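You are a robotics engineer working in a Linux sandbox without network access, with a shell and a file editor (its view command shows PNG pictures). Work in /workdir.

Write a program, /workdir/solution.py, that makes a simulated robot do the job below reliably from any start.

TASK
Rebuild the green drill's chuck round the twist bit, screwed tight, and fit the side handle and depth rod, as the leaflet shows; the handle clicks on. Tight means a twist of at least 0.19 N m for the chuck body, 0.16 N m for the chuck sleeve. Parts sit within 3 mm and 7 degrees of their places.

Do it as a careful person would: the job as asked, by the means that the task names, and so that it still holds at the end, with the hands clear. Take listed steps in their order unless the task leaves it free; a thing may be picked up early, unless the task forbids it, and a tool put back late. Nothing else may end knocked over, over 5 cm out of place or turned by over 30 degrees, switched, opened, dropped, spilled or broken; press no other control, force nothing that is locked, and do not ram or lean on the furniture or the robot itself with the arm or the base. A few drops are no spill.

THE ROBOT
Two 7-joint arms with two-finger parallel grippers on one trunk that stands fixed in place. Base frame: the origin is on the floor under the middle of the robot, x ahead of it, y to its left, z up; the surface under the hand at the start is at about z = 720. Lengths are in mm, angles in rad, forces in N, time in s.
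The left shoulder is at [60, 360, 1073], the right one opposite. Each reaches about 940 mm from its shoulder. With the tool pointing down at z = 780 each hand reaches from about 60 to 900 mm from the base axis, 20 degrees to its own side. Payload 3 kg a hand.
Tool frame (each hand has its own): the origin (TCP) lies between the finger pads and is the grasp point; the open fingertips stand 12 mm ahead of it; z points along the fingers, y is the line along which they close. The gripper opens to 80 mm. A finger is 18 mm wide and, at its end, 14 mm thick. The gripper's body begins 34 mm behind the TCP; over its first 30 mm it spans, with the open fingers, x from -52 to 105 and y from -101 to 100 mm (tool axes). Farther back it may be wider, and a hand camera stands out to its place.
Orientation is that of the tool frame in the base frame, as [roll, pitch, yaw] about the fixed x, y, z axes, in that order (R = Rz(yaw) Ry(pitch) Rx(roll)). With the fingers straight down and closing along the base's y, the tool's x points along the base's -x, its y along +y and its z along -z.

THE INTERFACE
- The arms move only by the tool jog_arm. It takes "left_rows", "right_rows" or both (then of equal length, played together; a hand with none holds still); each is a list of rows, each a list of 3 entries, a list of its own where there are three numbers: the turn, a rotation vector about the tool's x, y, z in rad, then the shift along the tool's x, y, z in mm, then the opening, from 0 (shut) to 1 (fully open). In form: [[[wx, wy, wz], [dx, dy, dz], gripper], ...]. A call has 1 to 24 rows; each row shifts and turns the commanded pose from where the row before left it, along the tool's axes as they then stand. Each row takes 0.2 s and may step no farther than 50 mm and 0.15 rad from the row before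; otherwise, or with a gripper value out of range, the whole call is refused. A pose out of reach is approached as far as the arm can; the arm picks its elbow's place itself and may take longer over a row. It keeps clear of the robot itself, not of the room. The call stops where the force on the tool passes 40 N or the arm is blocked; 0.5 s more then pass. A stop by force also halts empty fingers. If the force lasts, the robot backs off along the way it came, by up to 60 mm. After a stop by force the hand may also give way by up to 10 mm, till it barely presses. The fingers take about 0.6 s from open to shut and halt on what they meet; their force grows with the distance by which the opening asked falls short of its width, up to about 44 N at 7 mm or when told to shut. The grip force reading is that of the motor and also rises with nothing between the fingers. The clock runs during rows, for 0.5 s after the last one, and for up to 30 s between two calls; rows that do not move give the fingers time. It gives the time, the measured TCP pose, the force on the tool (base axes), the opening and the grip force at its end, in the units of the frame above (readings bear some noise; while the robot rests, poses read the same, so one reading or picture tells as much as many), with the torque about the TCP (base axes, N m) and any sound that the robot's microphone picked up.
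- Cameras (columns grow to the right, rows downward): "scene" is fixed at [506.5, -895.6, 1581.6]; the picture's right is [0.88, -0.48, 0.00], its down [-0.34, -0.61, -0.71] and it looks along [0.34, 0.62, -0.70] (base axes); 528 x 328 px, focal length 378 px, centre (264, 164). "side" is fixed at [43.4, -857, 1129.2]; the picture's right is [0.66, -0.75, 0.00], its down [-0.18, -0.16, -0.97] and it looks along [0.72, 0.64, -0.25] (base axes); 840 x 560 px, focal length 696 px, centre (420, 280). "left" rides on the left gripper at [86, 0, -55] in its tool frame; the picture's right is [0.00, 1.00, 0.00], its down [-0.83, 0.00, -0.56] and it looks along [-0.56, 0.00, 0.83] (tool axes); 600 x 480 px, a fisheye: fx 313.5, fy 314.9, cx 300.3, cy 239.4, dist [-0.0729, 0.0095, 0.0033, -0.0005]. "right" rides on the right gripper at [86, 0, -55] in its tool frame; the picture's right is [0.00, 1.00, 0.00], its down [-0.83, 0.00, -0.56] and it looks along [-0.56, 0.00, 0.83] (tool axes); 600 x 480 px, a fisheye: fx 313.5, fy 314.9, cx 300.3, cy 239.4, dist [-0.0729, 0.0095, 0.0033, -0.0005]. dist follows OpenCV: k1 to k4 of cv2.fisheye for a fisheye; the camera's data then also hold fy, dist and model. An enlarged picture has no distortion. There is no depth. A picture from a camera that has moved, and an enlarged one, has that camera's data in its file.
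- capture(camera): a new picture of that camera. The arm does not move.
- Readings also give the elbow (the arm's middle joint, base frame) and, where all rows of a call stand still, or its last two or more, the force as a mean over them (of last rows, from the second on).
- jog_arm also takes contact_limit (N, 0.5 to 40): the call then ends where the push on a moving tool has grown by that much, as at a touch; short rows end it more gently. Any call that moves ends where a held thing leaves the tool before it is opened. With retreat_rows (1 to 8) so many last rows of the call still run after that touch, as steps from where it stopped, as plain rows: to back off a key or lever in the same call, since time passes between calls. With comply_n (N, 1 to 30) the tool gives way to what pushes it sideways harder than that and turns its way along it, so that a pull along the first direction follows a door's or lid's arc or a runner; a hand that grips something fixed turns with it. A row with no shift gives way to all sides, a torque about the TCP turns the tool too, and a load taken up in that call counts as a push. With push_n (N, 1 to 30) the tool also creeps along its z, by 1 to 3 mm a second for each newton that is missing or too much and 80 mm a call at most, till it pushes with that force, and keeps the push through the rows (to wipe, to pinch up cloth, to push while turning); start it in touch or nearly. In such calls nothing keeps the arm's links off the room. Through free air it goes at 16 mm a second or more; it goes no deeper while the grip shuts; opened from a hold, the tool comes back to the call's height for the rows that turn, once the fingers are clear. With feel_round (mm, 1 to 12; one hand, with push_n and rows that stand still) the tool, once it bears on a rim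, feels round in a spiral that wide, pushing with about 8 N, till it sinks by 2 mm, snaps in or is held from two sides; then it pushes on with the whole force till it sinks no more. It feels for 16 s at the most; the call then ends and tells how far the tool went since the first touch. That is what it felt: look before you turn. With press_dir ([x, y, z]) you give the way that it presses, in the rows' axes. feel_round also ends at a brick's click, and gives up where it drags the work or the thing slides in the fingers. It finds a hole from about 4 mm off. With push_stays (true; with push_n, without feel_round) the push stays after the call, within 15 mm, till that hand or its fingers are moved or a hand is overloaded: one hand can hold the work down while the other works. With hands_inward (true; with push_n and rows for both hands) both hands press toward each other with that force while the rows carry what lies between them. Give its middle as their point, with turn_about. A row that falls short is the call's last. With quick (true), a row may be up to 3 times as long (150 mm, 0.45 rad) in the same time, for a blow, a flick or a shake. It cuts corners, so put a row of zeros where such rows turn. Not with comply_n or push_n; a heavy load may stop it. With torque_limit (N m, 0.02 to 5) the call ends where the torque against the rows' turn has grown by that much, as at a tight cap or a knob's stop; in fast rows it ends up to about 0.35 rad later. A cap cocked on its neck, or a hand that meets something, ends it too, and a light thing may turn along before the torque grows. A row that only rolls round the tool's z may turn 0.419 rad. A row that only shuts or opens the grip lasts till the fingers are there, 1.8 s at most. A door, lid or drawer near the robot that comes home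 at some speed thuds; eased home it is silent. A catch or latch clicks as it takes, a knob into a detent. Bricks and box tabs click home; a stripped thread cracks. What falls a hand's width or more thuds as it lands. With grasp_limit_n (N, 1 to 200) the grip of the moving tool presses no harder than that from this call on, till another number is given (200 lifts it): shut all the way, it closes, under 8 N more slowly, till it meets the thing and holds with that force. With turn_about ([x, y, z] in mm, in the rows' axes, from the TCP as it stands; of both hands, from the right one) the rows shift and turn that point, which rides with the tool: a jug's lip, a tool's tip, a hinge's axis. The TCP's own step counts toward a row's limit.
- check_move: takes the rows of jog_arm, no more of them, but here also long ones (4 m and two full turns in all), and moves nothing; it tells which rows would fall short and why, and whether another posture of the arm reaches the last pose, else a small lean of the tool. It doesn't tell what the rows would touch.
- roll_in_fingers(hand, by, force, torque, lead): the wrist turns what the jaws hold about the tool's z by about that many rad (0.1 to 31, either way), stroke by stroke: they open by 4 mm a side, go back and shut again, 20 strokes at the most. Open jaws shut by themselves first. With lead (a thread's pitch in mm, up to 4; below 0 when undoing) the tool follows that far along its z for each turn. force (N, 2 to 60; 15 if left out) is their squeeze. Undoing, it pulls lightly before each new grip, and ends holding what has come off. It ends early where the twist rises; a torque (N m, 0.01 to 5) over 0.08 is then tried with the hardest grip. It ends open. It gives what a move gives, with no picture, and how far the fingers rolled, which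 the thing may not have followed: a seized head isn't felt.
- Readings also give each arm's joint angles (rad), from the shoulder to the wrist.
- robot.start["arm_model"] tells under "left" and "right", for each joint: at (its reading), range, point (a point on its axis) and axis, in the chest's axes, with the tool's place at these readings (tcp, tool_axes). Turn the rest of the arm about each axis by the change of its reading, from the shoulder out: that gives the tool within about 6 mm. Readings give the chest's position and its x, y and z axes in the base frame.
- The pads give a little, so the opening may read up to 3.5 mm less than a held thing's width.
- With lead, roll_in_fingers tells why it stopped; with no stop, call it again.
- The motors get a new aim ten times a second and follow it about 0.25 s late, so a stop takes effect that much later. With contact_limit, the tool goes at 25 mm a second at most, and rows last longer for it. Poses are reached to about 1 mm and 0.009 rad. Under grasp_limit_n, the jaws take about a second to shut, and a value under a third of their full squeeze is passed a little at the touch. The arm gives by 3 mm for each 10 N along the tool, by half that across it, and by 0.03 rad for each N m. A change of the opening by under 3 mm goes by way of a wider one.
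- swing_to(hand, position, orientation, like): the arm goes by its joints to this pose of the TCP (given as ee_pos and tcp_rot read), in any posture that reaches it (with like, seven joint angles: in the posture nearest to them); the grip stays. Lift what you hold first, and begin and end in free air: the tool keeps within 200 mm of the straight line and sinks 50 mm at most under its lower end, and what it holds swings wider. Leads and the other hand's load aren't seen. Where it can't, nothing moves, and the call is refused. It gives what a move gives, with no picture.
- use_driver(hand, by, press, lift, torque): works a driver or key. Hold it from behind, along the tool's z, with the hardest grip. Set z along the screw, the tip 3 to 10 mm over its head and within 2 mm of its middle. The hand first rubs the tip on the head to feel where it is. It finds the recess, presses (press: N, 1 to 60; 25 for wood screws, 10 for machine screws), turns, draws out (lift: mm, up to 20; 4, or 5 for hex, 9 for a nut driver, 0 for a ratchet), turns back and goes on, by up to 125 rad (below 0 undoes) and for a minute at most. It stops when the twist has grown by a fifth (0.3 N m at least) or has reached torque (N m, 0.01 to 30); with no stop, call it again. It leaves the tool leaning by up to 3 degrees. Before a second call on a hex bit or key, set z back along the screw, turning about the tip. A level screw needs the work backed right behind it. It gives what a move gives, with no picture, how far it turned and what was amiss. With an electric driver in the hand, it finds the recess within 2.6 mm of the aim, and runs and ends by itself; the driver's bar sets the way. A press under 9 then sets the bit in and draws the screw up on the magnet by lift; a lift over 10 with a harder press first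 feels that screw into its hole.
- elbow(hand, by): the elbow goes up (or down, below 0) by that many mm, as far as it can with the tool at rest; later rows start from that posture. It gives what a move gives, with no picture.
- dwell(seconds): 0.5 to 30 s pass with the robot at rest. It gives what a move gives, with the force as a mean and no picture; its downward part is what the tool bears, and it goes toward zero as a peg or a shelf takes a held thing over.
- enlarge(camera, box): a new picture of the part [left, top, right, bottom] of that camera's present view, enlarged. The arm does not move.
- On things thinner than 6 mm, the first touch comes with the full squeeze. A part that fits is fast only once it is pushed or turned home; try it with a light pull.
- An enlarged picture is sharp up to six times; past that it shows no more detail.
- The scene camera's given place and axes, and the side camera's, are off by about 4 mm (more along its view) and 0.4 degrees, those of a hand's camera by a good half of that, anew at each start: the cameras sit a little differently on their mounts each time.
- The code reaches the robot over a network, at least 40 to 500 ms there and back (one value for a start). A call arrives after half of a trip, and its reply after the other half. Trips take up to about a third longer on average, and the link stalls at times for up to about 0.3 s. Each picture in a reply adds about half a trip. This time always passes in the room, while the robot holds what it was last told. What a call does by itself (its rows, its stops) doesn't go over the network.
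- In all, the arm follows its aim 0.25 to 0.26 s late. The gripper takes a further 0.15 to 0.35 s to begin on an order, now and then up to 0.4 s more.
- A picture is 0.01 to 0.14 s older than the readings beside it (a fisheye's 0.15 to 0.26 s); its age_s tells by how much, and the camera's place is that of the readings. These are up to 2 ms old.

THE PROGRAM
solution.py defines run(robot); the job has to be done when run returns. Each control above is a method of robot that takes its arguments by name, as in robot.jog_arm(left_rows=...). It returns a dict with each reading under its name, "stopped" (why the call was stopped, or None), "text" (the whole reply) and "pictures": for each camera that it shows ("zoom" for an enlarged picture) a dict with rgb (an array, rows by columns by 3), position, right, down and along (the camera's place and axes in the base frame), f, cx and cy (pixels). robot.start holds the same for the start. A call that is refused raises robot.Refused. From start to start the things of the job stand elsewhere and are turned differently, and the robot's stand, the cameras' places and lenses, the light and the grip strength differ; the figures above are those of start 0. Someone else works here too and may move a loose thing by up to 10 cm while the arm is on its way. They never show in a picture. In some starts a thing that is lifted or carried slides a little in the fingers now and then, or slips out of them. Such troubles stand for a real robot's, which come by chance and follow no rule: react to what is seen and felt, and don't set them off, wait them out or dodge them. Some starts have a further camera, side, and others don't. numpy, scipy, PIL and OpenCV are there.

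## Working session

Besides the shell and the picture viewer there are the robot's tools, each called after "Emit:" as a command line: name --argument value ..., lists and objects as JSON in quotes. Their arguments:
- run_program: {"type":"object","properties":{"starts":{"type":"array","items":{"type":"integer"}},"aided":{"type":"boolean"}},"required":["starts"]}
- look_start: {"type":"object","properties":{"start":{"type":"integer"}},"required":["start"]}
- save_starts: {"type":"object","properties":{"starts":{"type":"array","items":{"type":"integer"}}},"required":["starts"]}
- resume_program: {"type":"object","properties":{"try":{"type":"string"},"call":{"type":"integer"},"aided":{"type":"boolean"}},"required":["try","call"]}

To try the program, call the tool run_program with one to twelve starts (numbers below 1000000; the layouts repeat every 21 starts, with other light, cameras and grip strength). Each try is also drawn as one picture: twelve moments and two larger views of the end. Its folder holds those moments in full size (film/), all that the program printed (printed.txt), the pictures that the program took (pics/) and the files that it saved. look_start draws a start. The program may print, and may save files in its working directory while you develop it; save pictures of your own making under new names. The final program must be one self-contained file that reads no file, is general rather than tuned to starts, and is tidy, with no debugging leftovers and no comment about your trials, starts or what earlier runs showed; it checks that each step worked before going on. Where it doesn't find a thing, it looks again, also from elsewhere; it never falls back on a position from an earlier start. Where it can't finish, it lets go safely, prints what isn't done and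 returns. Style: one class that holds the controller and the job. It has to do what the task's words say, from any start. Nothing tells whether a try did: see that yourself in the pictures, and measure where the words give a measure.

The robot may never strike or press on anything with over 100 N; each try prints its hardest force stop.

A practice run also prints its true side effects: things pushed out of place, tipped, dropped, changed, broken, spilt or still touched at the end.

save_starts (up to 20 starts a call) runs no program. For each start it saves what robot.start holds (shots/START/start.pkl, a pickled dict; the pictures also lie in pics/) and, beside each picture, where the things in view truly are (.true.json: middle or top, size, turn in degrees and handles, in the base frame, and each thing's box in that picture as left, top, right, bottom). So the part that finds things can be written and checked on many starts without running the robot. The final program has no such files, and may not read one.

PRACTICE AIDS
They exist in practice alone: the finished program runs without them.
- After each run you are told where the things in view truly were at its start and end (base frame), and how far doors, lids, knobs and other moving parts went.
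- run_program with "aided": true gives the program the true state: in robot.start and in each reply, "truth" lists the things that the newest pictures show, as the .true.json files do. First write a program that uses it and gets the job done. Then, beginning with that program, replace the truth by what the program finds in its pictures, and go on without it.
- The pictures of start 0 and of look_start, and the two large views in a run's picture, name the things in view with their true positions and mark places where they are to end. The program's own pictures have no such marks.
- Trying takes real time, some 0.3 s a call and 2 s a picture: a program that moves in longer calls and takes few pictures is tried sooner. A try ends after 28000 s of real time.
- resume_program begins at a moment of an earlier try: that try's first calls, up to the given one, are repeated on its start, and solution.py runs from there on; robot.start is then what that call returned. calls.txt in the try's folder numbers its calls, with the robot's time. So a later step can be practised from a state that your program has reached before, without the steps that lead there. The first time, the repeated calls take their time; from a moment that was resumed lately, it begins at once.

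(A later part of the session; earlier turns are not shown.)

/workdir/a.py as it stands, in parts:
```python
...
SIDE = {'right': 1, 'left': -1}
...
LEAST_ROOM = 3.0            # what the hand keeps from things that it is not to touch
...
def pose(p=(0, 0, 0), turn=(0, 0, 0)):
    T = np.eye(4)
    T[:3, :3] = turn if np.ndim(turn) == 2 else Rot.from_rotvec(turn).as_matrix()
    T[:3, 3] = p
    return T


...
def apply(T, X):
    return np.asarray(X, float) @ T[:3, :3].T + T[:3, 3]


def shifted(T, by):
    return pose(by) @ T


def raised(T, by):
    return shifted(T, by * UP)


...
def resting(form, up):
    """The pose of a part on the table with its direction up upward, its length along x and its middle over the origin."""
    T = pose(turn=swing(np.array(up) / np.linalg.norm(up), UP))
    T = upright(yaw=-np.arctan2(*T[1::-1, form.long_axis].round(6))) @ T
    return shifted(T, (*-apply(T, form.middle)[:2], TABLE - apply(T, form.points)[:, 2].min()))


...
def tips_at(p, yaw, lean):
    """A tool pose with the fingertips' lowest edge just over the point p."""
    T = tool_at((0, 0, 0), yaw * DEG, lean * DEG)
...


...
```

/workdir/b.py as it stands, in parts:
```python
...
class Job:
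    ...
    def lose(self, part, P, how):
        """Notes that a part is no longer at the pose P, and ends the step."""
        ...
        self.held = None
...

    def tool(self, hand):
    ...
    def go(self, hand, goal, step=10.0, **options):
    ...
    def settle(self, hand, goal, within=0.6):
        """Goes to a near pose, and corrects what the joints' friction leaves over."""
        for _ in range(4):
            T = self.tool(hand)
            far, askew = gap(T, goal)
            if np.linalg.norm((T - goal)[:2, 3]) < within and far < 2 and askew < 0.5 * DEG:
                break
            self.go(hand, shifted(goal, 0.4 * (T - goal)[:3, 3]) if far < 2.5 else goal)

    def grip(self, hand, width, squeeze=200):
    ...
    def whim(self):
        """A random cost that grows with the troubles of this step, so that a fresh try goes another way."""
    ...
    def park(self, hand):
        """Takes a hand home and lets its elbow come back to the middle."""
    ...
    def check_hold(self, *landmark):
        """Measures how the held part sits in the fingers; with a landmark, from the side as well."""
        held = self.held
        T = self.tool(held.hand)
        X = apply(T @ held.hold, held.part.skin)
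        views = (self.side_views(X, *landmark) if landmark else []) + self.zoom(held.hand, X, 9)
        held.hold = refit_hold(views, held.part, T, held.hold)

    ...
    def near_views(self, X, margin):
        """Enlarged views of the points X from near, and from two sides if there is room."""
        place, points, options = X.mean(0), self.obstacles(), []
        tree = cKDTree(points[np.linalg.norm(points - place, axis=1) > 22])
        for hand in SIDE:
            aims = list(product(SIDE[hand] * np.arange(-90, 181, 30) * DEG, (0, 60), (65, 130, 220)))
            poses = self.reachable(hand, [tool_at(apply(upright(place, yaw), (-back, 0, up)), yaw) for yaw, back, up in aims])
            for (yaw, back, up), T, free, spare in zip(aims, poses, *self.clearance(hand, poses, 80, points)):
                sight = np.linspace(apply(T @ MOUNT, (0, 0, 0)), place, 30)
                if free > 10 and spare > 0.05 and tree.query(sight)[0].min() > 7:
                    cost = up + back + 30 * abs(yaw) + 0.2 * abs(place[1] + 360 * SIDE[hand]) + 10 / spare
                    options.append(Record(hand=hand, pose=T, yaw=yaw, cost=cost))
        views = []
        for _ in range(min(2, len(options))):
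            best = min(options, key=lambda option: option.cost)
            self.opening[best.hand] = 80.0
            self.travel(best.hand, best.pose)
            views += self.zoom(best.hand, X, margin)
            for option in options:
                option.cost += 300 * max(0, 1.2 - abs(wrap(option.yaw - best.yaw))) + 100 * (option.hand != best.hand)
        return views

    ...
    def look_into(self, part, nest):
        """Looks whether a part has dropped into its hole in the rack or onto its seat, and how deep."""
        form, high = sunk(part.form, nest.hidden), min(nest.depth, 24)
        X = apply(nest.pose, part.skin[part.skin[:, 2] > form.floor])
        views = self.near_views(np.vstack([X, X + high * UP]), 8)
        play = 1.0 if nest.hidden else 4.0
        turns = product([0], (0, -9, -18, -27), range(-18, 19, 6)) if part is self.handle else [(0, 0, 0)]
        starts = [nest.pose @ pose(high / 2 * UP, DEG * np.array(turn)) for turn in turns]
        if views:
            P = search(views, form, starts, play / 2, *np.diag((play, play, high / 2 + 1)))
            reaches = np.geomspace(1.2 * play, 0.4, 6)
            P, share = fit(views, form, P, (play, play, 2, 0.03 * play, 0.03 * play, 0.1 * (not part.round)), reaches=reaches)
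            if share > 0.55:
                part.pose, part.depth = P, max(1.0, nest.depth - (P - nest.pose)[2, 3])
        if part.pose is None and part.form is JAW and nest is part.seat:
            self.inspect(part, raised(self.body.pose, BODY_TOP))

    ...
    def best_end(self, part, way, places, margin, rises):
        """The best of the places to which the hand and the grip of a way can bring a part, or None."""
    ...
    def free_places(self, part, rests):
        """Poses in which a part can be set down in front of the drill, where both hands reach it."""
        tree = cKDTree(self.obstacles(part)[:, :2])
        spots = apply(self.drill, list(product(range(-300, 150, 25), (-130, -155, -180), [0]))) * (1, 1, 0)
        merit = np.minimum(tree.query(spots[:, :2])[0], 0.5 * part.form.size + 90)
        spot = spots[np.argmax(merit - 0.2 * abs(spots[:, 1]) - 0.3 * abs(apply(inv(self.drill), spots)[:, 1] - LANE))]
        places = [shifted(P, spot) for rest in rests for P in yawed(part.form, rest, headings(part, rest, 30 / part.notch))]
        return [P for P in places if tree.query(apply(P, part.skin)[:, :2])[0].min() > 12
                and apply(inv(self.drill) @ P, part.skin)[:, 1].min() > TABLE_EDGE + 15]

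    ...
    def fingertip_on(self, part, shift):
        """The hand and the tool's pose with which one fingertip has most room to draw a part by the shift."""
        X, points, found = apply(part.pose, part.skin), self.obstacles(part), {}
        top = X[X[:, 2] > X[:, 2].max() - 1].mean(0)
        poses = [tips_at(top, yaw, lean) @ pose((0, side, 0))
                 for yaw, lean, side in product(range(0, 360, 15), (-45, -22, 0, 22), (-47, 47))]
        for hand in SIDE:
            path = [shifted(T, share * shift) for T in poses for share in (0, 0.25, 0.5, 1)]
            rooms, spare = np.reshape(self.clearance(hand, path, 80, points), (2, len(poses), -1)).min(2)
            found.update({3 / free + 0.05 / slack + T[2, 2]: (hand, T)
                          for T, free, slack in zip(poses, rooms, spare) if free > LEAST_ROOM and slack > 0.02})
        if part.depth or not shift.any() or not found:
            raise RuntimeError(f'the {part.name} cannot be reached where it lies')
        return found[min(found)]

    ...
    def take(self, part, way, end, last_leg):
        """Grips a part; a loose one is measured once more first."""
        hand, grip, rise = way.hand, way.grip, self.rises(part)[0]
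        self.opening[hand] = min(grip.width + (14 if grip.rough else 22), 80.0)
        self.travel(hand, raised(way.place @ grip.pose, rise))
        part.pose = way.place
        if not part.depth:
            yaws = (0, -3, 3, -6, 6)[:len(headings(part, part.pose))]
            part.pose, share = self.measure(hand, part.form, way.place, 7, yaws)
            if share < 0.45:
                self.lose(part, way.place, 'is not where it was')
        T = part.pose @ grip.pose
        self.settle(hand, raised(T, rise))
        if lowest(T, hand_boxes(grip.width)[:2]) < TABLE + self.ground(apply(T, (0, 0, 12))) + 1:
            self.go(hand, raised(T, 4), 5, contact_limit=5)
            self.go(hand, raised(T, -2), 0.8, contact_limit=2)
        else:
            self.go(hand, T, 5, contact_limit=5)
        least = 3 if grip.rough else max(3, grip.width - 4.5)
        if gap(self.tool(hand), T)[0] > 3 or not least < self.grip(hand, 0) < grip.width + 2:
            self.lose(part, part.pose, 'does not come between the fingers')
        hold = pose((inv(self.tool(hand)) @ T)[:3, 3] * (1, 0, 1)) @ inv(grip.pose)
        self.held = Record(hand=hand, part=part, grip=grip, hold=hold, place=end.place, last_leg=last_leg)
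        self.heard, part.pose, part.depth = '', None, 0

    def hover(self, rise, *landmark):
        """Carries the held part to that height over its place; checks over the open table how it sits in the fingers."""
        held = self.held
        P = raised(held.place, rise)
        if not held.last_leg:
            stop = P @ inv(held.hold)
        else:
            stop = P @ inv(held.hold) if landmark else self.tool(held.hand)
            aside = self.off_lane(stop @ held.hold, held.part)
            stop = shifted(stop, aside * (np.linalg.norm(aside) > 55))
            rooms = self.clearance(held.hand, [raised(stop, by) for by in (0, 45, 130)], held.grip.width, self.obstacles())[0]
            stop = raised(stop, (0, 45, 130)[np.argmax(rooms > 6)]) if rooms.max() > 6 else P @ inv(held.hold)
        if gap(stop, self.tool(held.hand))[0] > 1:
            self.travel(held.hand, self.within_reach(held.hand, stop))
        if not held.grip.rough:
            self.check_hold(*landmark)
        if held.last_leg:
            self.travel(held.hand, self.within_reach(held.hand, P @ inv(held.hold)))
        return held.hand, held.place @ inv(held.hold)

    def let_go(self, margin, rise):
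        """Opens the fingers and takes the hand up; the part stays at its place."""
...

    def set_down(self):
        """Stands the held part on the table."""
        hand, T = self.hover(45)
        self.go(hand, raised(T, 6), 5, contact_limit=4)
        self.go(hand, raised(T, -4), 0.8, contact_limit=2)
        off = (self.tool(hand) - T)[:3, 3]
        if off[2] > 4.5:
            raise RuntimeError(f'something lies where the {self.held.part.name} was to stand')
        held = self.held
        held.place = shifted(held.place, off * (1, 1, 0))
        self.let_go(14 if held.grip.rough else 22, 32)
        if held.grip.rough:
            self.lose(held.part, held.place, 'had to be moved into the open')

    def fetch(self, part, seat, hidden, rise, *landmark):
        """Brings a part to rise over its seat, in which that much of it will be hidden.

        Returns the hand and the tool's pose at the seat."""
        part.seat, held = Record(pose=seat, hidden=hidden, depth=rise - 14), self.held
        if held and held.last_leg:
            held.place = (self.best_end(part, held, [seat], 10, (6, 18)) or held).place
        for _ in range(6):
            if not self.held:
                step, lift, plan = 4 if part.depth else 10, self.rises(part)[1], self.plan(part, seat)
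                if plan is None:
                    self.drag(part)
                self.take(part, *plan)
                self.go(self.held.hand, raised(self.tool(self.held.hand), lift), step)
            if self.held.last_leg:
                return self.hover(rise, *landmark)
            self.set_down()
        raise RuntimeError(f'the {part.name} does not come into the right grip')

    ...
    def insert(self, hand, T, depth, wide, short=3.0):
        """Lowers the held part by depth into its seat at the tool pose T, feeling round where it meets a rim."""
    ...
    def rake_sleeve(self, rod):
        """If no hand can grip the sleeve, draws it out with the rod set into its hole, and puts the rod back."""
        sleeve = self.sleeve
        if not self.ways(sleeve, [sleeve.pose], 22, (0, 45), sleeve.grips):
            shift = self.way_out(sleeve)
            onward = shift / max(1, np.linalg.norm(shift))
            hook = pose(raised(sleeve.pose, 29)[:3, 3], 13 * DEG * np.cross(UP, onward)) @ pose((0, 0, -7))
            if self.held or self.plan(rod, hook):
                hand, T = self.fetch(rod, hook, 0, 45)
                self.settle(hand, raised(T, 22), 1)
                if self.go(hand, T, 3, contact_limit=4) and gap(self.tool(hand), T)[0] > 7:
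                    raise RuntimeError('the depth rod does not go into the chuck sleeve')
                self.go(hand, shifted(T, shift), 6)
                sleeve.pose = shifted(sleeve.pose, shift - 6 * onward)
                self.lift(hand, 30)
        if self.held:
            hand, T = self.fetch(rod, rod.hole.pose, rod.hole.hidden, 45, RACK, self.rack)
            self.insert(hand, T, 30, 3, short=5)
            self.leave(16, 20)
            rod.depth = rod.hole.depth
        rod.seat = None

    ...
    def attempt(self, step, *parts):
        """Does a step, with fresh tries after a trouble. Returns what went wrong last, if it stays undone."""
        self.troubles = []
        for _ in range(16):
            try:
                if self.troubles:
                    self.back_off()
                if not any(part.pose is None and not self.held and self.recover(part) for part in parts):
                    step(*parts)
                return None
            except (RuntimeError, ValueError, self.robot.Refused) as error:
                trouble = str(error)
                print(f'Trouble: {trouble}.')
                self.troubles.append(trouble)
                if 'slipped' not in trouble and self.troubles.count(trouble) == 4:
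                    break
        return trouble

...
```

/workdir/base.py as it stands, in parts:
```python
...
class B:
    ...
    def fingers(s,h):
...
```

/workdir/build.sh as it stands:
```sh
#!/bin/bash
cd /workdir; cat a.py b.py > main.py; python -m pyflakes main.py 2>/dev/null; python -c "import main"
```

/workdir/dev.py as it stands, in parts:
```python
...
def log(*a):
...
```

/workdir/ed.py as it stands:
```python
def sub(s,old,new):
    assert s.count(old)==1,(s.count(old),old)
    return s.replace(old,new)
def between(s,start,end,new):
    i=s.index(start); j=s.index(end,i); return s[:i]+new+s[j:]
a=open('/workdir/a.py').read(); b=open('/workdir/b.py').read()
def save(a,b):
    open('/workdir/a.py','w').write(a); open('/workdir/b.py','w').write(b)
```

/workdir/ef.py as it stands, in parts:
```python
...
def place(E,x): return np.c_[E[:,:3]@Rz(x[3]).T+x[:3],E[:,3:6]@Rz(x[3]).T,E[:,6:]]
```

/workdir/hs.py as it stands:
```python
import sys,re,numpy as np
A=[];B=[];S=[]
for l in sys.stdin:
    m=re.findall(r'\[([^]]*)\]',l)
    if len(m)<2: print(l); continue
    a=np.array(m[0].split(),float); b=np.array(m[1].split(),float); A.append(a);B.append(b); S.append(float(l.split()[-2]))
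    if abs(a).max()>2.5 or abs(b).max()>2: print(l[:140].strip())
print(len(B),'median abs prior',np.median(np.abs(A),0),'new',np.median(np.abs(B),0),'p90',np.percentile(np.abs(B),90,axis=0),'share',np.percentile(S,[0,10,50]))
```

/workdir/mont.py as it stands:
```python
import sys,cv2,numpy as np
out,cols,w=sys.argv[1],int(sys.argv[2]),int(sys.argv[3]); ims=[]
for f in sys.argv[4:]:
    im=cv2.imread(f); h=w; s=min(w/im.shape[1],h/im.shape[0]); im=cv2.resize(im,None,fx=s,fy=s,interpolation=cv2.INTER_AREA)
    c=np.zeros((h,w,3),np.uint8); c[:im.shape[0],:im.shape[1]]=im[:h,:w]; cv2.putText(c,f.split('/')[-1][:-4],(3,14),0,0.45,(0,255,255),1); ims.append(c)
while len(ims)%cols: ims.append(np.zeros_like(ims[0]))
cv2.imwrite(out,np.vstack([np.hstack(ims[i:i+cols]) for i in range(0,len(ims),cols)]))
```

```bash
cd /workdir; cat > ed5.py <<'E'
from ed import *
b=sub(b,'''            self.go(hand, shifted(goal, 0.4 * (T - goal)[:3, 3]) if far < 2.5 else goal)
''','''            if self.go(hand, shifted(goal, 0.4 * (T - goal)[:3, 3]) if far < 2.5 else goal, 5, contact_limit=8):
                break
''')
b=sub(b,'''        X = apply(T @ held.hold, held.part.skin)
        views = (self''','''        X = np.vstack([apply(raised(T @ held.hold, by), held.part.skin) for by in (0, -8)])
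        views = (self''')
b=sub(b,'''        turns = product([0], (0, -9, -18, -27), range(-18, 19, 6)) if part is self.handle else [(0, 0, 0)]
''','''        turns = [(0, 0, 0)] if nest.hidden else product(range(-24, 25, 12), range(-24, 25, 12), [0])
        turns = product([0], (0, -9, -18, -27), range(-18, 19, 6)) if part is self.handle else turns
''')
b=sub(b,'''        poses = [tips_at(top, yaw, lean) @ pose((0, side, 0))
                 for yaw, lean, side in product(range(0, 360, 15), (-45, -22, 0, 22), (-47, 47))]
''','''        touches = [(-45, 0), (-22, 0), (22, 0), (0, 0), (0, -7), (0, 7), (-8, -15), (8, 15)]
        poses = [tips_at(top, yaw, lean) @ pose((along, side, 0))
                 for yaw, (lean, along), side in product(range(0, 360, 15), touches, (-47, 47))]
''')
b=sub(b,"if free > LEAST_ROOM and slack > 0.02})","if free > 1.2 and slack > 0.02})")
b=sub(b,"            if share < 0.45:\n                self.lose(part, way.place","            if share < (0.25 if self.troubles else 0.45):\n                self.lose(part, way.place")
b=sub(b,"place=end.place, last_leg=last_leg)","place=end.place, last_leg=last_leg, tries=0)")
b=sub(b,"        if not held.grip.rough:\n            self.check_hold","        if held.last_leg or held.part.long and not held.grip.rough:\n            self.check_hold")
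b=between(b,"    def set_down(self):","    def fetch(",'''    def set_down(self):
        """Stands the held part on the table, by touch: it may have slid in the fingers."""
        held = self.held
        hand, T = self.hover(45)
        if not self.go(hand, raised(T, 6), 5, contact_limit=4):
            self.go(hand, raised(T, -6), 0.8, contact_limit=2)
        off = (self.tool(hand) - T)[:3, 3]
        if off[2] > 20:
            raise RuntimeError(f'something lies where the {held.part.name} was to stand')
        held.place = shifted(held.place, off * (1, 1, 0))
        self.let_go(14 if held.grip.rough else 22, 32)
        if held.grip.rough:
            self.lose(held.part, held.place, 'had to be moved into the open')

    def put_aside(self):
        """Sets the held part down at a fresh place."""
        held, part = self.held, self.held.part
        as_held = resting(part.form, (self.tool(held.hand) @ held.hold)[2, :3])
        for rests in (*[[rest] for rest in part.rests], [as_held]):
            end = self.best_end(part, held, self.free_places(part, rests), 14, (2, 45))
            if end:
                held.place, held.last_leg = end.place, False
                return self.set_down()
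        raise RuntimeError(f'there is no place to set the {part.name} down')

''')
b=sub(b,'''        if held and held.last_leg:
            held.place = (self.best_end(part, held, [seat], 10, (6, 18)) or held).place
''','''        if held and held.last_leg and held.tries < 2:
            held.place, held.tries = (self.best_end(part, held, [seat], 10, (6, 18)) or held).place, held.tries + 1
        elif held:
            self.put_aside()
''')
b=between(b,"        if self.held:\n            held, part = self.held, self.held.part\n            as_held","        for hand in SIDE:\n            self.park(hand)","        if self.held:\n            self.put_aside()\n")
b=sub(b,'''        merit = np.minimum(tree.query(spots[:, :2])[0], 0.5 * part.form.size + 90)
''','''        merit = np.minimum(tree.query(spots[:, :2])[0], 0.5 * part.form.size + 90) + [10 * self.whim() for _ in spots]
''')
b=sub(b,"self.troubles.count(trouble) == 4","self.troubles.count(trouble) == 5")
save(a,b)
E
python ed5.py; ./build.sh; (OMP_NUM_THREADS=1 python p9.py 0 2 4 6 & OMP_NUM_THREADS=1 python p9.py 1 3 5 7; wait)
```

```text
0 (9, 'jaw', 2, (713.8, -90.5), 81, 0) 54s  DRAGr[-69. -12.] r26
1 (15, 'jaw', 3, (728, -24), 81, 16) 67s  DRAGr[-80.   0.] rROUGH
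2 (7, 'bit', 0, (884.2, 182.9), 217, 0) 32s FAIL wist bit cannot be reached where it lies[-153.21 -128.56    0.  ]
3 (9, 'jaw', 1, (717, -120), 90, 0) 57s  DRAGr[-70.   0.] l22
4 (0, 'bit', 0, (718, -200), 90, 0) 51s  DRAGr[-69.  12.] rROUGH
5 (0, 'jaw', 1, (750, 100), 90, 0) 35s  DRAGl[-94. -34.] r18
7 (0, 'bit', 0, (751, 130), 90, 0) 21s  DRAGl[-94. -34.] l9
6 (0, 'rod', 0, (712, -150), 92, 0) 50s  DRAGr[-69. -12.] rROUGH
```

```bash
cd /workdir; cat >> e2.py <<'E'
class Edgy(Droppy):
    """dropped thin parts are first pushed against the plate"""
    p={'twist bit':1,'chuck jaw':.6,'depth rod':.5}; other=0
    def __init__(s,r):
        super().__init__(r); s.pushed=set(); s.force=None
    def take(s,part,way,end,last):
        super().take(part,way,end,last)
        if not last: s.t_drop=None
        elif s.t_drop: s.t_drop=s.state['time']+s.rng.uniform(4.5,7.5)
    def way_out(s,part):
        sh,s.force=s.force,None
        sh=super().way_out(part) if sh is None else sh
        dev.log('WAYOUT',sh); return sh
    def plan(s,part,goal):
        if id(part) not in s.pushed and s.count.get(id(part)) and abs(part.pose[2,2])<.5 and part.pose[2,3]<735:
            s.pushed.add(id(part)); X=apply(part.pose,part.skin); c=X.mean(0); y=np.clip(c[1],s.drill[1,3]-120,s.drill[1,3]+25)
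            s.force=np.array([(717-c[0]) if part.long else 721-X[:,0].max(),y-c[1],0]); return None
        return super().plan(part,goal)
E
cat > solution.py <<'E'
import sys; sys.path.insert(0,'/workdir')
import dev, e2
def run(robot):
    dev.go(robot,job=e2.Edgy)
E
python -c "import e2"
```

```text
(no output)
```

Emit:
run_program --starts '[45,47,48,54]' --aided true

```text
start 45: the program ran to its end; ended at 1837 s after 694 calls; force stops 2, the hardest at 40 N; side effects: none; picture: runs/026_start45/film.png
truly, at the start (base frame, mm): chuck jaw middle [775.0, 181.0, 761.0], turned -90.0 degrees; chuck jaw middle [775.0, 131.0, 761.0], turned -90.0 degrees; chuck jaw middle [775.0, 81.0, 761.0], turned -90.0 degrees; lacing twist bit middle [825.0, 130.0, 772.0], turned -90.0 degrees; depth rod middle [825.0, 70.0, 787.0], turned -90.0 degrees; side handle middle [669.0, 132.0, 735.0], turned 122.0 degrees; chuck body middle [656.0, -159.0, 736.0], turned -32.0 degrees; chuck sleeve middle [650.0, -300.0, 738.0], turned -43.0 degrees
truly, at the end (base frame, mm): chuck jaw middle [780.0, -122.0, 978.0], turned 87.0 degrees; chuck jaw middle [773.0, -133.0, 978.0], turned -153.0 degrees; chuck jaw middle [787.0, -134.0, 978.0], turned -32.0 degrees; lacing twist bit middle [780.0, -130.0, 1009.0], turned 54.0 degrees; depth rod middle [780.0, -170.0, 969.0], turned -46.0 degrees; side handle middle [780.0, -85.0, 933.0], turned -90.0 degrees; chuck body middle [780.0, -130.0, 961.0], turned -32.0 degrees; chuck sleeve middle [780.0, -130.0, 973.0], turned -46.0 degrees
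#136 t=300.5 Trouble: the chuck jaw slipped (induced).
#211 t=497.1 Trouble: the chuck jaw slipped (induced).
#238 t=586.0 Trouble: the chuck jaw had to be drawn into the open.
#309 t=768.6 Trouble: the chuck jaw slipped (induced).
#325 t=828.6 Trouble: the chuck jaw had to be drawn into the open.
#397 t=1008.2 Trouble: the twist bit slipped (induced).
#413 t=1072.5 Trouble: the twist bit had to be drawn into the open.
#439 t=1147.1 Trouble: the twist bit had to be moved into the open.
#592 t=1513.3 Trouble: the depth rod slipped (induced).
#610 t=1580.7 Trouble: the depth rod had to be drawn into the open.
#625 t=1643.1 Trouble: the depth rod had to be drawn into the open.
#651 t=1712.1 Trouble: the depth rod had to be moved into the open.
#694 t=1836.9 The chuck is rebuilt and tight; the side handle and the depth rod are on.

start 47: the program ran to its end; ended at 2378 s after 942 calls; force stops 1, the hardest at 40 N; side effects: dr bit on the floor; picture: runs/026_start47/film.png
truly, at the start (base frame, mm): chuck jaw middle [775.0, 181.0, 761.0], turned -90.0 degrees; chuck jaw middle [775.0, 131.0, 761.0], turned -90.0 degrees; chuck jaw middle [775.0, 81.0, 761.0], turned -90.0 degrees; lacing twist bit middle [825.0, 130.0, 772.0], turned -90.0 degrees; depth rod middle [825.0, 70.0, 787.0], turned -90.0 degrees; side handle middle [696.0, 10.0, 735.0], turned 3.0 degrees; chuck body middle [698.0, -118.0, 736.0], turned -122.0 degrees; chuck sleeve middle [705.0, -438.0, 738.0], turned 64.0 degrees; spare burr middle [825.0, 190.0, 756.0], turned -90.0 degrees
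truly, at the end (base frame, mm): chuck jaw middle [788.0, -127.0, 978.0], turned 19.0 degrees; chuck jaw middle [774.0, -125.0, 978.0], turned 139.0 degrees; chuck jaw middle [779.0, -138.0, 978.0], turned -101.0 degrees; lacing twist bit middle [409.0, -333.0, 3.0], turned -55.0 degrees; depth rod middle [825.0, 70.0, 787.0], turned -90.0 degrees; side handle middle [780.0, -85.0, 933.0], turned -90.0 degrees; chuck body middle [780.0, -130.0, 961.0], turned -101.0 degrees; chuck sleeve middle [705.0, -438.0, 738.0], turned 64.0 degrees
#157 t=363.9 Trouble: the chuck jaw slipped (induced).
#176 t=419.7 Trouble: the chuck jaw slipped out of the fingers.
#235 t=570.9 Trouble: the chuck jaw slipped (induced).
#301 t=747.7 Trouble: the twist bit slipped (induced).
#318 t=811.1 Trouble: the twist bit had to be drawn into the open.
#341 t=865.4 Trouble: the twist bit slipped out of the fingers.
#453 t=0 Trouble: the twist bit is nowhere to be seen.
#576 t=0 Trouble: the twist bit is nowhere to be seen.
#687 t=0 Trouble: the twist bit is nowhere to be seen.
#807 t=0 Trouble: the twist bit is nowhere to be seen.
#941 t=0 Trouble: the twist bit is nowhere to be seen.
#942 t=2377.8 Not fitted: twist bit, chuck sleeve, depth rod; the twist bit is nowhere to be seen.

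start 48: the program ran to its end; ended at 936 s after 322 calls; force stops 0; side effects: none; picture: runs/026_start48/film.png
truly, at the start (base frame, mm): chuck jaw middle [775.0, 181.0, 761.0], turned -90.0 degrees; chuck jaw middle [775.0, 131.0, 761.0], turned -90.0 degrees; chuck jaw middle [775.0, 81.0, 761.0], turned -90.0 degrees; lacing twist bit middle [825.0, 130.0, 772.0], turned -90.0 degrees; depth rod middle [825.0, 70.0, 787.0], turned -90.0 degrees; side handle middle [666.0, 61.0, 735.0], turned 60.0 degrees; chuck body middle [847.0, -344.0, 736.0], turned -97.0 degrees; chuck sleeve middle [634.0, -140.0, 738.0], turned -134.0 degrees; spare burr middle [825.0, 190.0, 756.0], turned -90.0 degrees
truly, at the end (base frame, mm): chuck jaw middle [786.0, -127.0, 989.0], turned 55.0 degrees; chuck jaw middle [775.0, 131.0, 761.0], turned -90.0 degrees; chuck jaw middle [775.0, 81.0, 761.0], turned -90.0 degrees; lacing twist bit middle [825.0, 130.0, 772.0], turned -90.0 degrees; depth rod middle [825.0, 70.0, 787.0], turned -90.0 degrees; side handle middle [779.0, -85.0, 933.0], turned -89.0 degrees; chuck body middle [780.0, -130.0, 961.0], turned 179.0 degrees; chuck sleeve middle [634.0, -140.0, 738.0], turned -134.0 degrees
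#143 t=312.3 Trouble: the chuck jaw slipped (induced).
#275 t=0 Trouble: the chuck jaw is nowhere to be seen.
#316 t=0 Trouble: the chuck jaw cannot be reached where it lies.
#317 t=836.8 Trouble: the chuck jaw cannot be reached where it lies.
#318 t=858.7 Trouble: the chuck jaw cannot be reached where it lies.
#319 t=880.6 Trouble: the chuck jaw cannot be reached where it lies.
#320 t=904.8 Trouble: the chuck jaw cannot be reached where it lies.
#322 t=936.4 Not fitted: chuck jaw, twist bit, chuck sleeve, depth rod; the chuck jaw cannot be reached where it lies.

start 54: the program ran to its end; ended at 1307 s after 560 calls; force stops 0; side effects: none; picture: runs/026_start54/film.png
truly, at the start (base frame, mm): chuck jaw middle [775.0, 181.0, 761.0], turned -90.0 degrees; chuck jaw middle [775.0, 131.0, 761.0], turned -90.0 degrees; chuck jaw middle [775.0, 81.0, 761.0], turned -90.0 degrees; lacing twist bit middle [825.0, 130.0, 772.0], turned -90.0 degrees; depth rod middle [825.0, 70.0, 787.0], turned -90.0 degrees; side handle middle [636.0, -136.0, 735.0], turned 127.0 degrees; chuck body middle [753.0, -532.0, 736.0], turned 97.0 degrees; chuck sleeve middle [594.0, -376.0, 738.0], turned -44.0 degrees
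truly, at the end (base frame, mm): chuck jaw middle [779.0, -121.0, 978.0], turned 98.0 degrees; chuck jaw middle [774.0, -135.0, 978.0], turned -142.0 degrees; chuck jaw middle [788.0, -133.0, 978.0], turned -22.0 degrees; lacing twist bit middle [780.0, -130.0, 1009.0], turned 97.0 degrees; depth rod middle [781.0, -170.0, 969.0], turned -28.0 degrees; side handle middle [779.0, -85.0, 933.0], turned -88.0 degrees; chuck body middle [780.0, -130.0, 961.0], turned 98.0 degrees; chuck sleeve middle [780.0, -130.0, 973.0], turned -126.0 degrees
#144 t=291.5 Trouble: the chuck jaw slipped (induced).
#273 t=610.0 Trouble: the twist bit slipped (induced).
#290 t=673.1 Trouble: the twist bit had to be drawn into the open.
#305 t=730.2 Trouble: the twist bit had to be drawn into the open.
#326 t=781.2 Trouble: the twist bit does not come between the fingers.
#346 t=835.7 Trouble: the twist bit slipped out of the fingers.
#560 t=1306.9 The chuck is rebuilt and tight; the side handle and the depth rod are on.
```

```bash
cd /workdir; L=runs/026_start47/log.txt; n=$(grep -n '>>> 301' $L | cut -d: -f1); sed -n "$((n-1)),$((n+48))p" $L | cut -c1-215 | grep -v 'grip<'
```

```text
DROP twist bit [ 657.16 -130.68 1009.15] yaw-20.5 tilt0.1 last_leg True
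>>> 301 Trouble: the twist bit slipped (induced).
TRUTH twist bit heard thud last [ 657.25 -130.69 1055.65] [([606.0, -138.0, 723.0], -81.0, 90, [719.0, 727.0])]
#304 t=754.3 travel<park  left=19 p=[480.2 379.4 1030.5] F=[0.3 0.9 -0.1] Mz=-0.03 w=22.2  
#305 t=756.6 park<travel swing_to hand=left p=[480.3 379.8 1033.7] F=[0.7 0.3 0.3] Mz=0.01 w=22.2  
#306 t=759.8 travel<look_over  right=10 p=[558.2 -129.6 932.0] F=[-0.3 -0.2 -0.1] Mz=-0.02 w=0.0  
#309 t=765.3 travel<near_views  right=6 p=[607.6 -138.2 793.7] F=[-0.9 -1.0 -0.2] Mz=-0.02 w=80.1 cpu1.9 
#312 t=771.7 travel<near_views  right=18 p=[607.2 -138.2 790.2] F=[0.0 -0.2 0.2] Mz=-0.02 w=80.1  
  fit 314 <genexpr> BIT [ 651.93 -131.19  722.53] yaw9.5 tilt90.0 share=0.75 err[ 0.1 -0.9 -0.5] true yaw-81.0 tilt90 z[719.0, 727.0]
FOUND twist bit [ 606.07 -138.87  722.87] up [1. 0. 0.] axis [-0.99 -0.17  0.  ] [([606.0, -138.0, 723.0], -81.0, 90, [719.0, 727.0])] t24
WAYOUT [110.41   0.     0.  ]
#315 t=804.7 travel<drag  right=20 p=[598.2 -185.0 757.1] F=[-0.3 0.1 0.8] Mz=0.03 w=80.1 cpu26.5 
#316 t=808.4 drag<fetch  right=19 cl=2 p=[598.4 -185.3 739.1] F=[0.1 0.4 -0.7] Mz=0.0 w=80.1  stopped in row 14: CONTACT
#317 t=809.6 drag<fetch  right=19 push_n=4 p=[601.9 -186.0 738.8] F=[-0.3 0.1 -0.1] Mz=-0.04 w=80.0  stopped in row 3: the force on the tool passed its limit at 40 N (the readings are from after the stop); the comma
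#318 t=811.1 lift<drag  right=4 p=[601.0 -185.0 764.7] F=[0.8 -0.3 -0.5] Mz=0.0 w=80.1  
>>> 318 Trouble: the twist bit had to be drawn into the open.
TRUTH twist bit heard thud last [ 716.48 -138.87  722.87] [([607.0, -139.0, 723.0], -81.0, 90, [719.0, 727.0])]
#321 t=815.0 travel<look_over  right=7 p=[616.0 -138.8 934.0] F=[-0.3 -0.7 -0.1] Mz=0.0 w=0.0  
#324 t=820.1 travel<near_views  right=6 p=[608.6 -137.9 789.1] F=[0.0 0.1 1.0] Mz=-0.02 w=79.6  
#327 t=826.5 travel<near_views  right=18 p=[607.0 -137.3 793.6] F=[1.1 -0.7 0.7] Mz=0.02 w=79.6  
  fit 329 <genexpr> BIT [ 651.1  -131.24  722.58] yaw9.6 tilt90.0 share=0.72 err[-1.7 -0.  -0.4] true yaw-81.0 tilt90 z[719.0, 727.0]
FOUND twist bit [ 605.26 -139.03  722.87] up [1. 0. 0.] axis [-0.99 -0.17  0.  ] [([607.0, -139.0, 723.0], -81.0, 90, [719.0, 727.0])] t16
  plan twist bit left grip 3 at [ 582. -143.  735.    9.  -51.    0. -170.] to [ 775. -119. 1032.  -33.  -19.    0.  -61.] True 1.88 0.49 cpu2.6
#330 t=836.0 travel<park  right=18 p=[478.6 -380.9 1032.1] F=[0.7 0.4 0.2] Mz=0.01 w=79.6 cpu3.4 
#331 t=837.5 park<travel swing_to hand=right p=[480.0 -379.9 1034.3] F=[-0.7 1.2 0.2] Mz=0.0 w=79.6  
#332 t=843.4 travel<take  left=24 p=[540.0 72.8 878.1] F=[-0.5 -0.5 -0.8] Mz=0.02 w=28.3  
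#333 t=848.0 travel<take  left=19 p=[580.6 -142.9 766.8] F=[-0.2 0.0 -0.5] Mz=0.0 w=28.3  
  fit 335 take BIT [ 651.94 -131.76  722.88] yaw10.4 tilt90.0 share=0.67 err[-0.8 -1.1 -0.1] true yaw-81.0 tilt90 z[719.0, 727.0]
#336 t=851.0 settle<take  left=1 cl=8 p=[583.0 -144.2 765.9] F=[0.6 -0.9 0.4] Mz=0.01 w=28.3  
#337 t=853.0 take<fetch  left=6 cl=5 p=[583.6 -145.6 739.0] F=[-0.2 -0.6 -0.2] Mz=0.02 w=28.3  
#338 t=855.6 take<fetch  left=9 cl=2 p=[583.1 -143.8 734.7] F=[-0.2 0.2 -0.7] Mz=0.01 w=28.3  stopped in row 9: CONTACT
#340 t=858.9 fetch<fit_bit  left=5 p=[583.2 -143.9 779.6] F=[0.1 -0.1 -0.9] Mz=-0.01 w=4.5  
#341 t=865.4 travel<hover  left=24 p=[637.8 -122.5 1030.6] F=[0.2 -0.2 -0.1] Mz=-0.01 w=0.3  heard: thud thud thud | stopped in row 24: the held thing left the tool; the commanded pose is now the measured one
>>> 341 Trouble: the twist bit slipped out of the fingers.
TRUTH twist bit heard thud, thud, thud last [ 647.31 -129.37 1007.17] [([409.0, -333.0, 3.0], -55.0, 90, [-1.0, 7.0])]
#344 t=873.1 travel<park  left=23 p=[479.4 379.4 1032.9] F=[-0.3 -0.7 -0.2] Mz=-0.02 w=9.9  
#345 t=875.4 park<travel swing_to hand=left p=[480.0 380.2 1033.7] F=[-0.1 -0.7 -0.3] Mz=0.0 w=9.9  
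#346 t=878.6 travel<look_over  right=10 p=[547.2 -129.1 932.7] F=[0.3 -0.2 -0.3] Mz=0.01 w=0.0  
#349 t=884.4 travel<near_views  right=7 p=[658.7 -170.6 791.2] F=[0.2 0.2 -1.6] Mz=0.02 w=79.9 cpu2.0 
#352 t=891.0 travel<near_views  right=18 p=[720.3 -229.4 857.4] F=[-0.4 -0.4 0.1] Mz=0.0 w=79.9  
  fit 354 <genexpr> BIT [ 706.75 -105.5   722.05] yaw90.2 tilt90.0 share=0.49 err[298.  181.  719.1] true yaw-55.0 tilt90 z[-1.0, 7.0]
  fit 354 <genexpr> BIT [ 708.19 -108.51  737.59] yaw-89.1 tilt100.3 share=0.36 err[298.6 178.7 726.3] true yaw-55.0 tilt90 z[-1.0, 7.0]
  fit 354 <genexpr> BIT [ 707.15 -204.33  721.54] yaw-88.3 tilt80.7 share=0.36 err[298.6 174.5 726.1] true yaw-55.0 tilt90 z[-1.0, 7.0]
  fit 354 <genexpr> BIT [ 707.88 -111.62  720.62] yaw92.2 tilt68.9 share=0.20 err[296.9 178.  734.4] true yaw-55.0 tilt90 z[-1.0, 7.0]
  fit 354 <genexpr> BIT [ 703.79 -197.73  754.  ] yaw92.4 tilt111.2 share=0.18 err[296.9 178.6 734.2] true yaw-55.0 tilt90 z[-1.0, 7.0]
#355 t=900.0 travel<near_views  right=18 p=[660.1 -213.4 791.2] F=[0.2 -0.8 -0.5] Mz=0.02 w=79.9 cpu3.0 
```

```bash
cd /workdir; L=runs/026_start48/log.txt; n=$(grep -n '>>> 143' $L | cut -d: -f1); sed -n "$((n-3)),$((n+16))p" $L | cut -c1-215; grep -n 'FOUND' $L | cut -c1-200;  n=$(grep -n 'FOUND' $L | cut -d: -f1); sed -n "$((n-8)),$((n+3))p" $L | cut -c1-215; ls runs/026_start48/ov | grep -E '^01(4|5)'
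```

```text
  fit 142 refit_hold JAW [649.38  19.01 764.53] yaw0.5 tilt1.5 share=1.00 err[-0.   0.  -0.5] true yaw0.0 tilt0 z[765.0, 797.0]
#143 t=312.3 travel<hover  right=23 p=[786.8 -118.4 1031.6] F=[0.2 0.6 -0.8] Mz=0.0 w=12.3  
DROP chuck jaw [ 784.66 -122.31 1004.64] yaw58.8 tilt0.3 last_leg True
>>> 143 Trouble: the chuck jaw slipped (induced).
#144 t=313.6 grip<back_off  right=1 grasp_limit_n=200 p=[786.8 -118.3 1031.7] F=[0.4 0.8 -0.2] Mz=0.0 w=22.5  
TRUTH chuck jaw heard  last [ 784.08 -123.11 1020.64] [([786.0, -127.0, 989.0], 55.0, 20, [972.0, 1006.0]), ([775.0, 131.0, 761.0], -90.0, 0, [745.0, 777.0]), ([775.0, 81.0, 761.0], -90.0, 0, [745.0, 777.0])]
#146 t=318.4 travel<near_views  right=14 p=[784.3 -122.1 1067.6] F=[-0.2 -0.6 0.3] Mz=-0.02 w=79.6  
#149 t=324.3 travel<near_views  right=18 p=[783.1 -122.8 1067.2] F=[-0.1 -0.5 -1.1] Mz=-0.02 w=79.6  
  fit 151 look_into JAW [ 786.47 -121.44  961.95] yaw59.6 tilt0.3 share=0.47 err[ -0.    4.6 -11.1] true yaw55.0 tilt20 z[972.0, 1006.0]
#152 t=331.7 travel<near_views  right=18 p=[780.7 -129.7 1062.0] F=[0.2 -1.1 -0.2] Mz=0.0 w=79.6 cpu1.8 
#155 t=337.8 travel<near_views  right=18 p=[779.2 -131.0 1060.2] F=[0.5 0.7 0.2] Mz=0.0 w=79.6  
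  fit 157 <genexpr> CREASED_JAW [ 788.09 -113.07  979.57] yaw160.3 tilt90.0 share=0.32 
#158 t=350.7 travel<look_over  right=18 p=[620.5 -123.6 934.4] F=[0.3 0.0 -0.4] Mz=-0.01 w=0.0 cpu7.2 
#161 t=358.4 travel<park  right=11 p=[481.5 -381.0 1035.1] F=[-0.5 0.0 0.1] Mz=0.02 w=0.0 cpu3.3 
#162 t=362.6 travel<near_views  left=16 p=[700.0 39.4 805.9] F=[0.1 1.0 0.7] Mz=0.02 w=80.0  
#165 t=367.5 travel<near_views  left=13 p=[730.9 92.3 804.2] F=[-0.5 0.1 -0.2] Mz=0.01 w=80.0  
  fit 167 <genexpr> CREASED_JAW [769.12  45.69 722.75] yaw178.0 tilt90.0 share=0.24 
#168 t=379.1 travel<park  left=16 p=[479.8 381.4 1034.4] F=[0.6 -0.3 -0.3] Mz=0.0 w=80.0 cpu6.4 
#169 t=386.7 travel<near_views  right=24 p=[730.4 -154.3 1061.3] F=[0.1 -0.7 0.0] Mz=-0.04 w=79.9 cpu2.1 
#170 t=391.6 travel<near_views  right=21 p=[853.6 -43.3 944.5] F=[-0.4 0.4 -0.3] Mz=0.01 w=79.9  
240:FOUND chuck jaw [ 934.26 -659.36  725.  ] up [-1.  0.  0.] axis [-0.15 -0.99  0.  ] [([786.0, -127.0, 989.0], 55.0, 20, [972.0, 1006.0]), ([775.0, 131.0, 761.0], -90.0, 0, [745.0, 777.0]), ([775.0
#303 t=796.9 travel<near_views  left=23 p=[764.3 39.5 959.8] F=[0.1 -0.2 -0.4] Mz=0.0 w=79.7  
  fit 305 <genexpr> CREASED_JAW [784.58  44.58 723.83] yaw82.1 tilt82.3 share=0.18 
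#306 t=806.9 travel<park  left=18 p=[479.5 380.3 1032.6] F=[-1.1 0.0 -0.3] Mz=0.0 w=79.7 cpu4.3 
#307 t=808.4 park<travel swing_to hand=left p=[479.7 379.9 1033.3] F=[-0.4 0.0 1.0] Mz=0.0 w=79.7  
#308 t=810.2 travel<look_over  right=4 p=[539.6 -328.8 1064.4] F=[0.1 0.2 1.0] Mz=-0.02 w=0.0  
#311 t=818.2 travel<near_views  right=18 p=[866.7 -623.6 803.1] F=[0.4 0.2 -0.2] Mz=0.0 w=79.3 cpu2.4 
#314 t=822.0 travel<near_views  right=7 p=[859.4 -652.3 869.7] F=[0.4 -0.2 0.3] Mz=0.01 w=79.3  
  fit 316 <genexpr> CREASED_JAW [ 936.6  -643.54  725.16] yaw-98.4 tilt90.0 share=0.46 
FOUND chuck jaw [ 934.26 -659.36  725.  ] up [-1.  0.  0.] axis [-0.15 -0.99  0.  ] [([786.0, -127.0, 989.0], 55.0, 20, [972.0, 1006.0]), ([775.0, 131.0, 761.0], -90.0, 0, [745.0, 777.0]), ([775.0, 81.0, 761.0], -90
WAYOUT [-218.39  409.22    0.  ]
>>> 316 Trouble: the chuck jaw cannot be reached where it lies.
#317 t=836.8 grip<back_off  right=1 grasp_limit_n=200 p=[859.3 -652.3 869.3] F=[-0.2 0.2 -0.3] Mz=-0.02 w=79.3 cpu12.6 
0142_refit_hold_JAW0.jpg
0151_look_into_JAW0.jpg
0151_look_into_JAW1.jpg
0157_<genexpr>_CREASED_JAW0.jpg
0157_<genexpr>_CREASED_JAW1.jpg
```

```bash
cd /workdir; python mont.py tmp/m.png 4 420 runs/026_start48/ov/0151_look_into_JAW*.jpg runs/026_start48/ov/0316_*; for s in 45 54; do grep -E 'WAYOUT|drag<|TRUTH|40 N' runs/026_start$s/log.txt | grep -v 'travel<drag' | grep -v 'lift<' | cut -c1-200; done
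```

```text
TRUTH chuck jaw heard thud last [ 718.54 -124.13 1041.66] [([704.0, -121.0, 736.0], 93.0, 0, [720.0, 752.0]), ([775.0, 131.0, 761.0], -90.0, 0, [745.0, 777.0]), ([775.0, 81.0, 761.0], -90.0, 0, [745.0
TRUTH chuck jaw heard thud last [ 773.26 -133.76 1019.26] [([779.0, -122.0, 978.0], 93.0, 0, [962.0, 994.0]), ([599.0, -170.0, 723.0], 6.0, 90, [720.0, 726.0]), ([775.0, 81.0, 761.0], -90.0, 0, [745.0
WAYOUT [116.81   0.     0.  ]
#236 t=583.1 drag<fetch  right=19 cl=2 p=[591.8 -215.7 737.9] F=[-0.2 0.3 -0.3] Mz=0.01 w=80.1  stopped in row 16: CONTACT
#237 t=584.5 drag<fetch  right=20 push_n=4 p=[603.7 -215.0 737.9] F=[-0.2 -0.8 -0.1] Mz=0.01 w=80.1  stopped in row 4: the force on the tool passed its limit at 40 N (the readings are from after the s
TRUTH chuck jaw heard thud last [ 715.78 -169.67  723.  ] [([779.0, -122.0, 978.0], 93.0, 0, [962.0, 994.0]), ([608.0, -168.0, 723.0], 6.0, 90, [720.0, 726.0]), ([775.0, 81.0, 761.0], -90.0, 0, [745.0
TRUTH chuck jaw heard thud last [ 640.67 -101.43 1081.9 ] [([779.0, -122.0, 978.0], 93.0, 0, [962.0, 994.0]), ([773.0, -134.0, 978.0], -147.0, 0, [962.0, 994.0]), ([662.0, -87.0, 723.0], -65.0, 90, [7
WAYOUT [ 45.26 -17.1    0.  ]
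#323 t=825.7 drag<fetch  right=19 cl=2 p=[632.0 -124.9 738.3] F=[0.2 0.2 0.2] Mz=-0.02 w=80.0  stopped in row 17: CONTACT
#324 t=827.1 drag<fetch  right=9 push_n=4 p=[641.9 -127.4 737.9] F=[0.5 -0.2 1.5] Mz=0.0 w=80.0  stopped in row 4: the force on the tool passed its limit at 40 N (the readings are from after the stop)
TRUTH chuck jaw heard thud last [ 707.49 -104.39  723.  ] [([779.0, -122.0, 978.0], 93.0, 0, [962.0, 994.0]), ([773.0, -134.0, 978.0], -147.0, 0, [962.0, 994.0]), ([669.0, -88.0, 723.0], -65.0, 90, [7
TRUTH twist bit heard thud last [ 655.02 -129.33 1054.34] [([688.0, -152.0, 734.0], 48.0, 76, [718.0, 749.0])]
WAYOUT [25.77  0.    0.  ]
#412 t=1071.0 drag<fetch  right=19 cl=2 p=[670.6 -190.8 748.9] F=[-0.2 0.3 0.5] Mz=-0.02 w=80.1  stopped in row 7: CONTACT
TRUTH twist bit heard thud last [ 691.6  -148.32  722.87] [([688.0, -152.0, 734.0], 48.0, 76, [718.0, 749.0])]
TRUTH twist bit heard  last [624.57  19.76 722.87] [([624.0, 21.0, 723.0], 2.0, 90, [719.0, 727.0])]
TRUTH depth rod heard thud last [ 655.34 -154.61 1003.81] [([688.0, -207.0, 726.0], 36.0, 93, [714.0, 739.0])]
WAYOUT [32.61  0.    0.  ]
#608 t=1577.2 drag<fetch  right=18 cl=2 p=[644.5 -143.6 746.3] F=[-0.6 0.6 0.6] Mz=-0.02 w=79.8  stopped in row 16: CONTACT
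#609 t=1579.2 drag<fetch  right=6 push_n=4 p=[676.9 -143.9 747.5] F=[-0.9 0.5 4.1] Mz=-0.05 w=80.0  
TRUTH depth rod heard thud last [ 719.13 -208.2   726.36] [([705.0, -212.0, 726.0], -169.0, 93, [714.0, 738.0])]
WAYOUT [ -60.   -103.92    0.  ]
#623 t=1636.9 drag<fetch  right=18 cl=2 p=[693.9 -228.8 747.2] F=[0.2 -0.7 0.9] Mz=-0.01 w=79.3  stopped in row 15: CONTACT
#624 t=1641.6 drag<fetch  right=20 push_n=4 p=[634.9 -333.6 732.4] F=[-0.3 -0.2 11.1] Mz=-0.03 w=79.4  
TRUTH depth rod heard thud last [ 644.61 -315.97  726.36] [([687.0, -259.0, 726.0], -174.0, 93, [713.0, 740.0])]
TRUTH depth rod heard  last [599.86  68.81 726.36] [([590.0, 76.0, 726.0], -119.0, 93, [712.0, 740.0])]
TRUTH chuck jaw heard thud last [ 654.51 -120.02 1048.64] [([653.0, -116.0, 736.0], 94.0, 0, [720.0, 752.0]), ([775.0, 131.0, 761.0], -90.0, 0, [745.0, 777.0]), ([775.0, 81.0, 761.0], -90.0, 0, [745.0
TRUTH twist bit heard thud last [ 654.21 -132.45 1053.99] [([686.0, -197.0, 723.0], 27.0, 90, [720.0, 726.0])]
WAYOUT [33.47  0.    0.  ]
#288 t=669.8 drag<fetch  right=19 cl=2 p=[674.9 -244.7 737.3] F=[-1.2 -0.3 -0.6] Mz=0.02 w=79.8  stopped in row 15: CONTACT
#289 t=671.6 drag<fetch  right=6 push_n=4 p=[707.3 -243.3 738.5] F=[-2.9 1.9 6.4] Mz=0.1 w=79.8  
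TRUTH twist bit heard thud last [ 717.05 -197.75  722.87] [([700.0, -198.0, 723.0], 22.0, 90, [719.0, 727.0])]
WAYOUT [-65.78  23.94   0.  ]
#303 t=725.6 drag<fetch  right=19 cl=2 p=[682.4 -155.0 738.1] F=[0.6 0.2 -0.5] Mz=-0.01 w=79.8  stopped in row 16: CONTACT
#304 t=728.8 drag<fetch  right=12 push_n=4 p=[617.2 -131.4 732.2] F=[0.4 -1.4 7.9] Mz=-0.02 w=79.9  
TRUTH twist bit heard thud last [ 633.52 -175.81  722.87] [([696.0, -194.0, 723.0], 22.0, 90, [719.0, 727.0])]
TRUTH twist bit heard thud last [ 694.11 -193.27  722.86] [([698.0, -192.0, 723.0], 25.0, 90, [719.0, 727.0])]
TRUTH twist bit heard  last [ 697.82 -192.26  761.28] [([657.0, -200.0, 723.0], -122.0, 90, [719.0, 727.0])]
```

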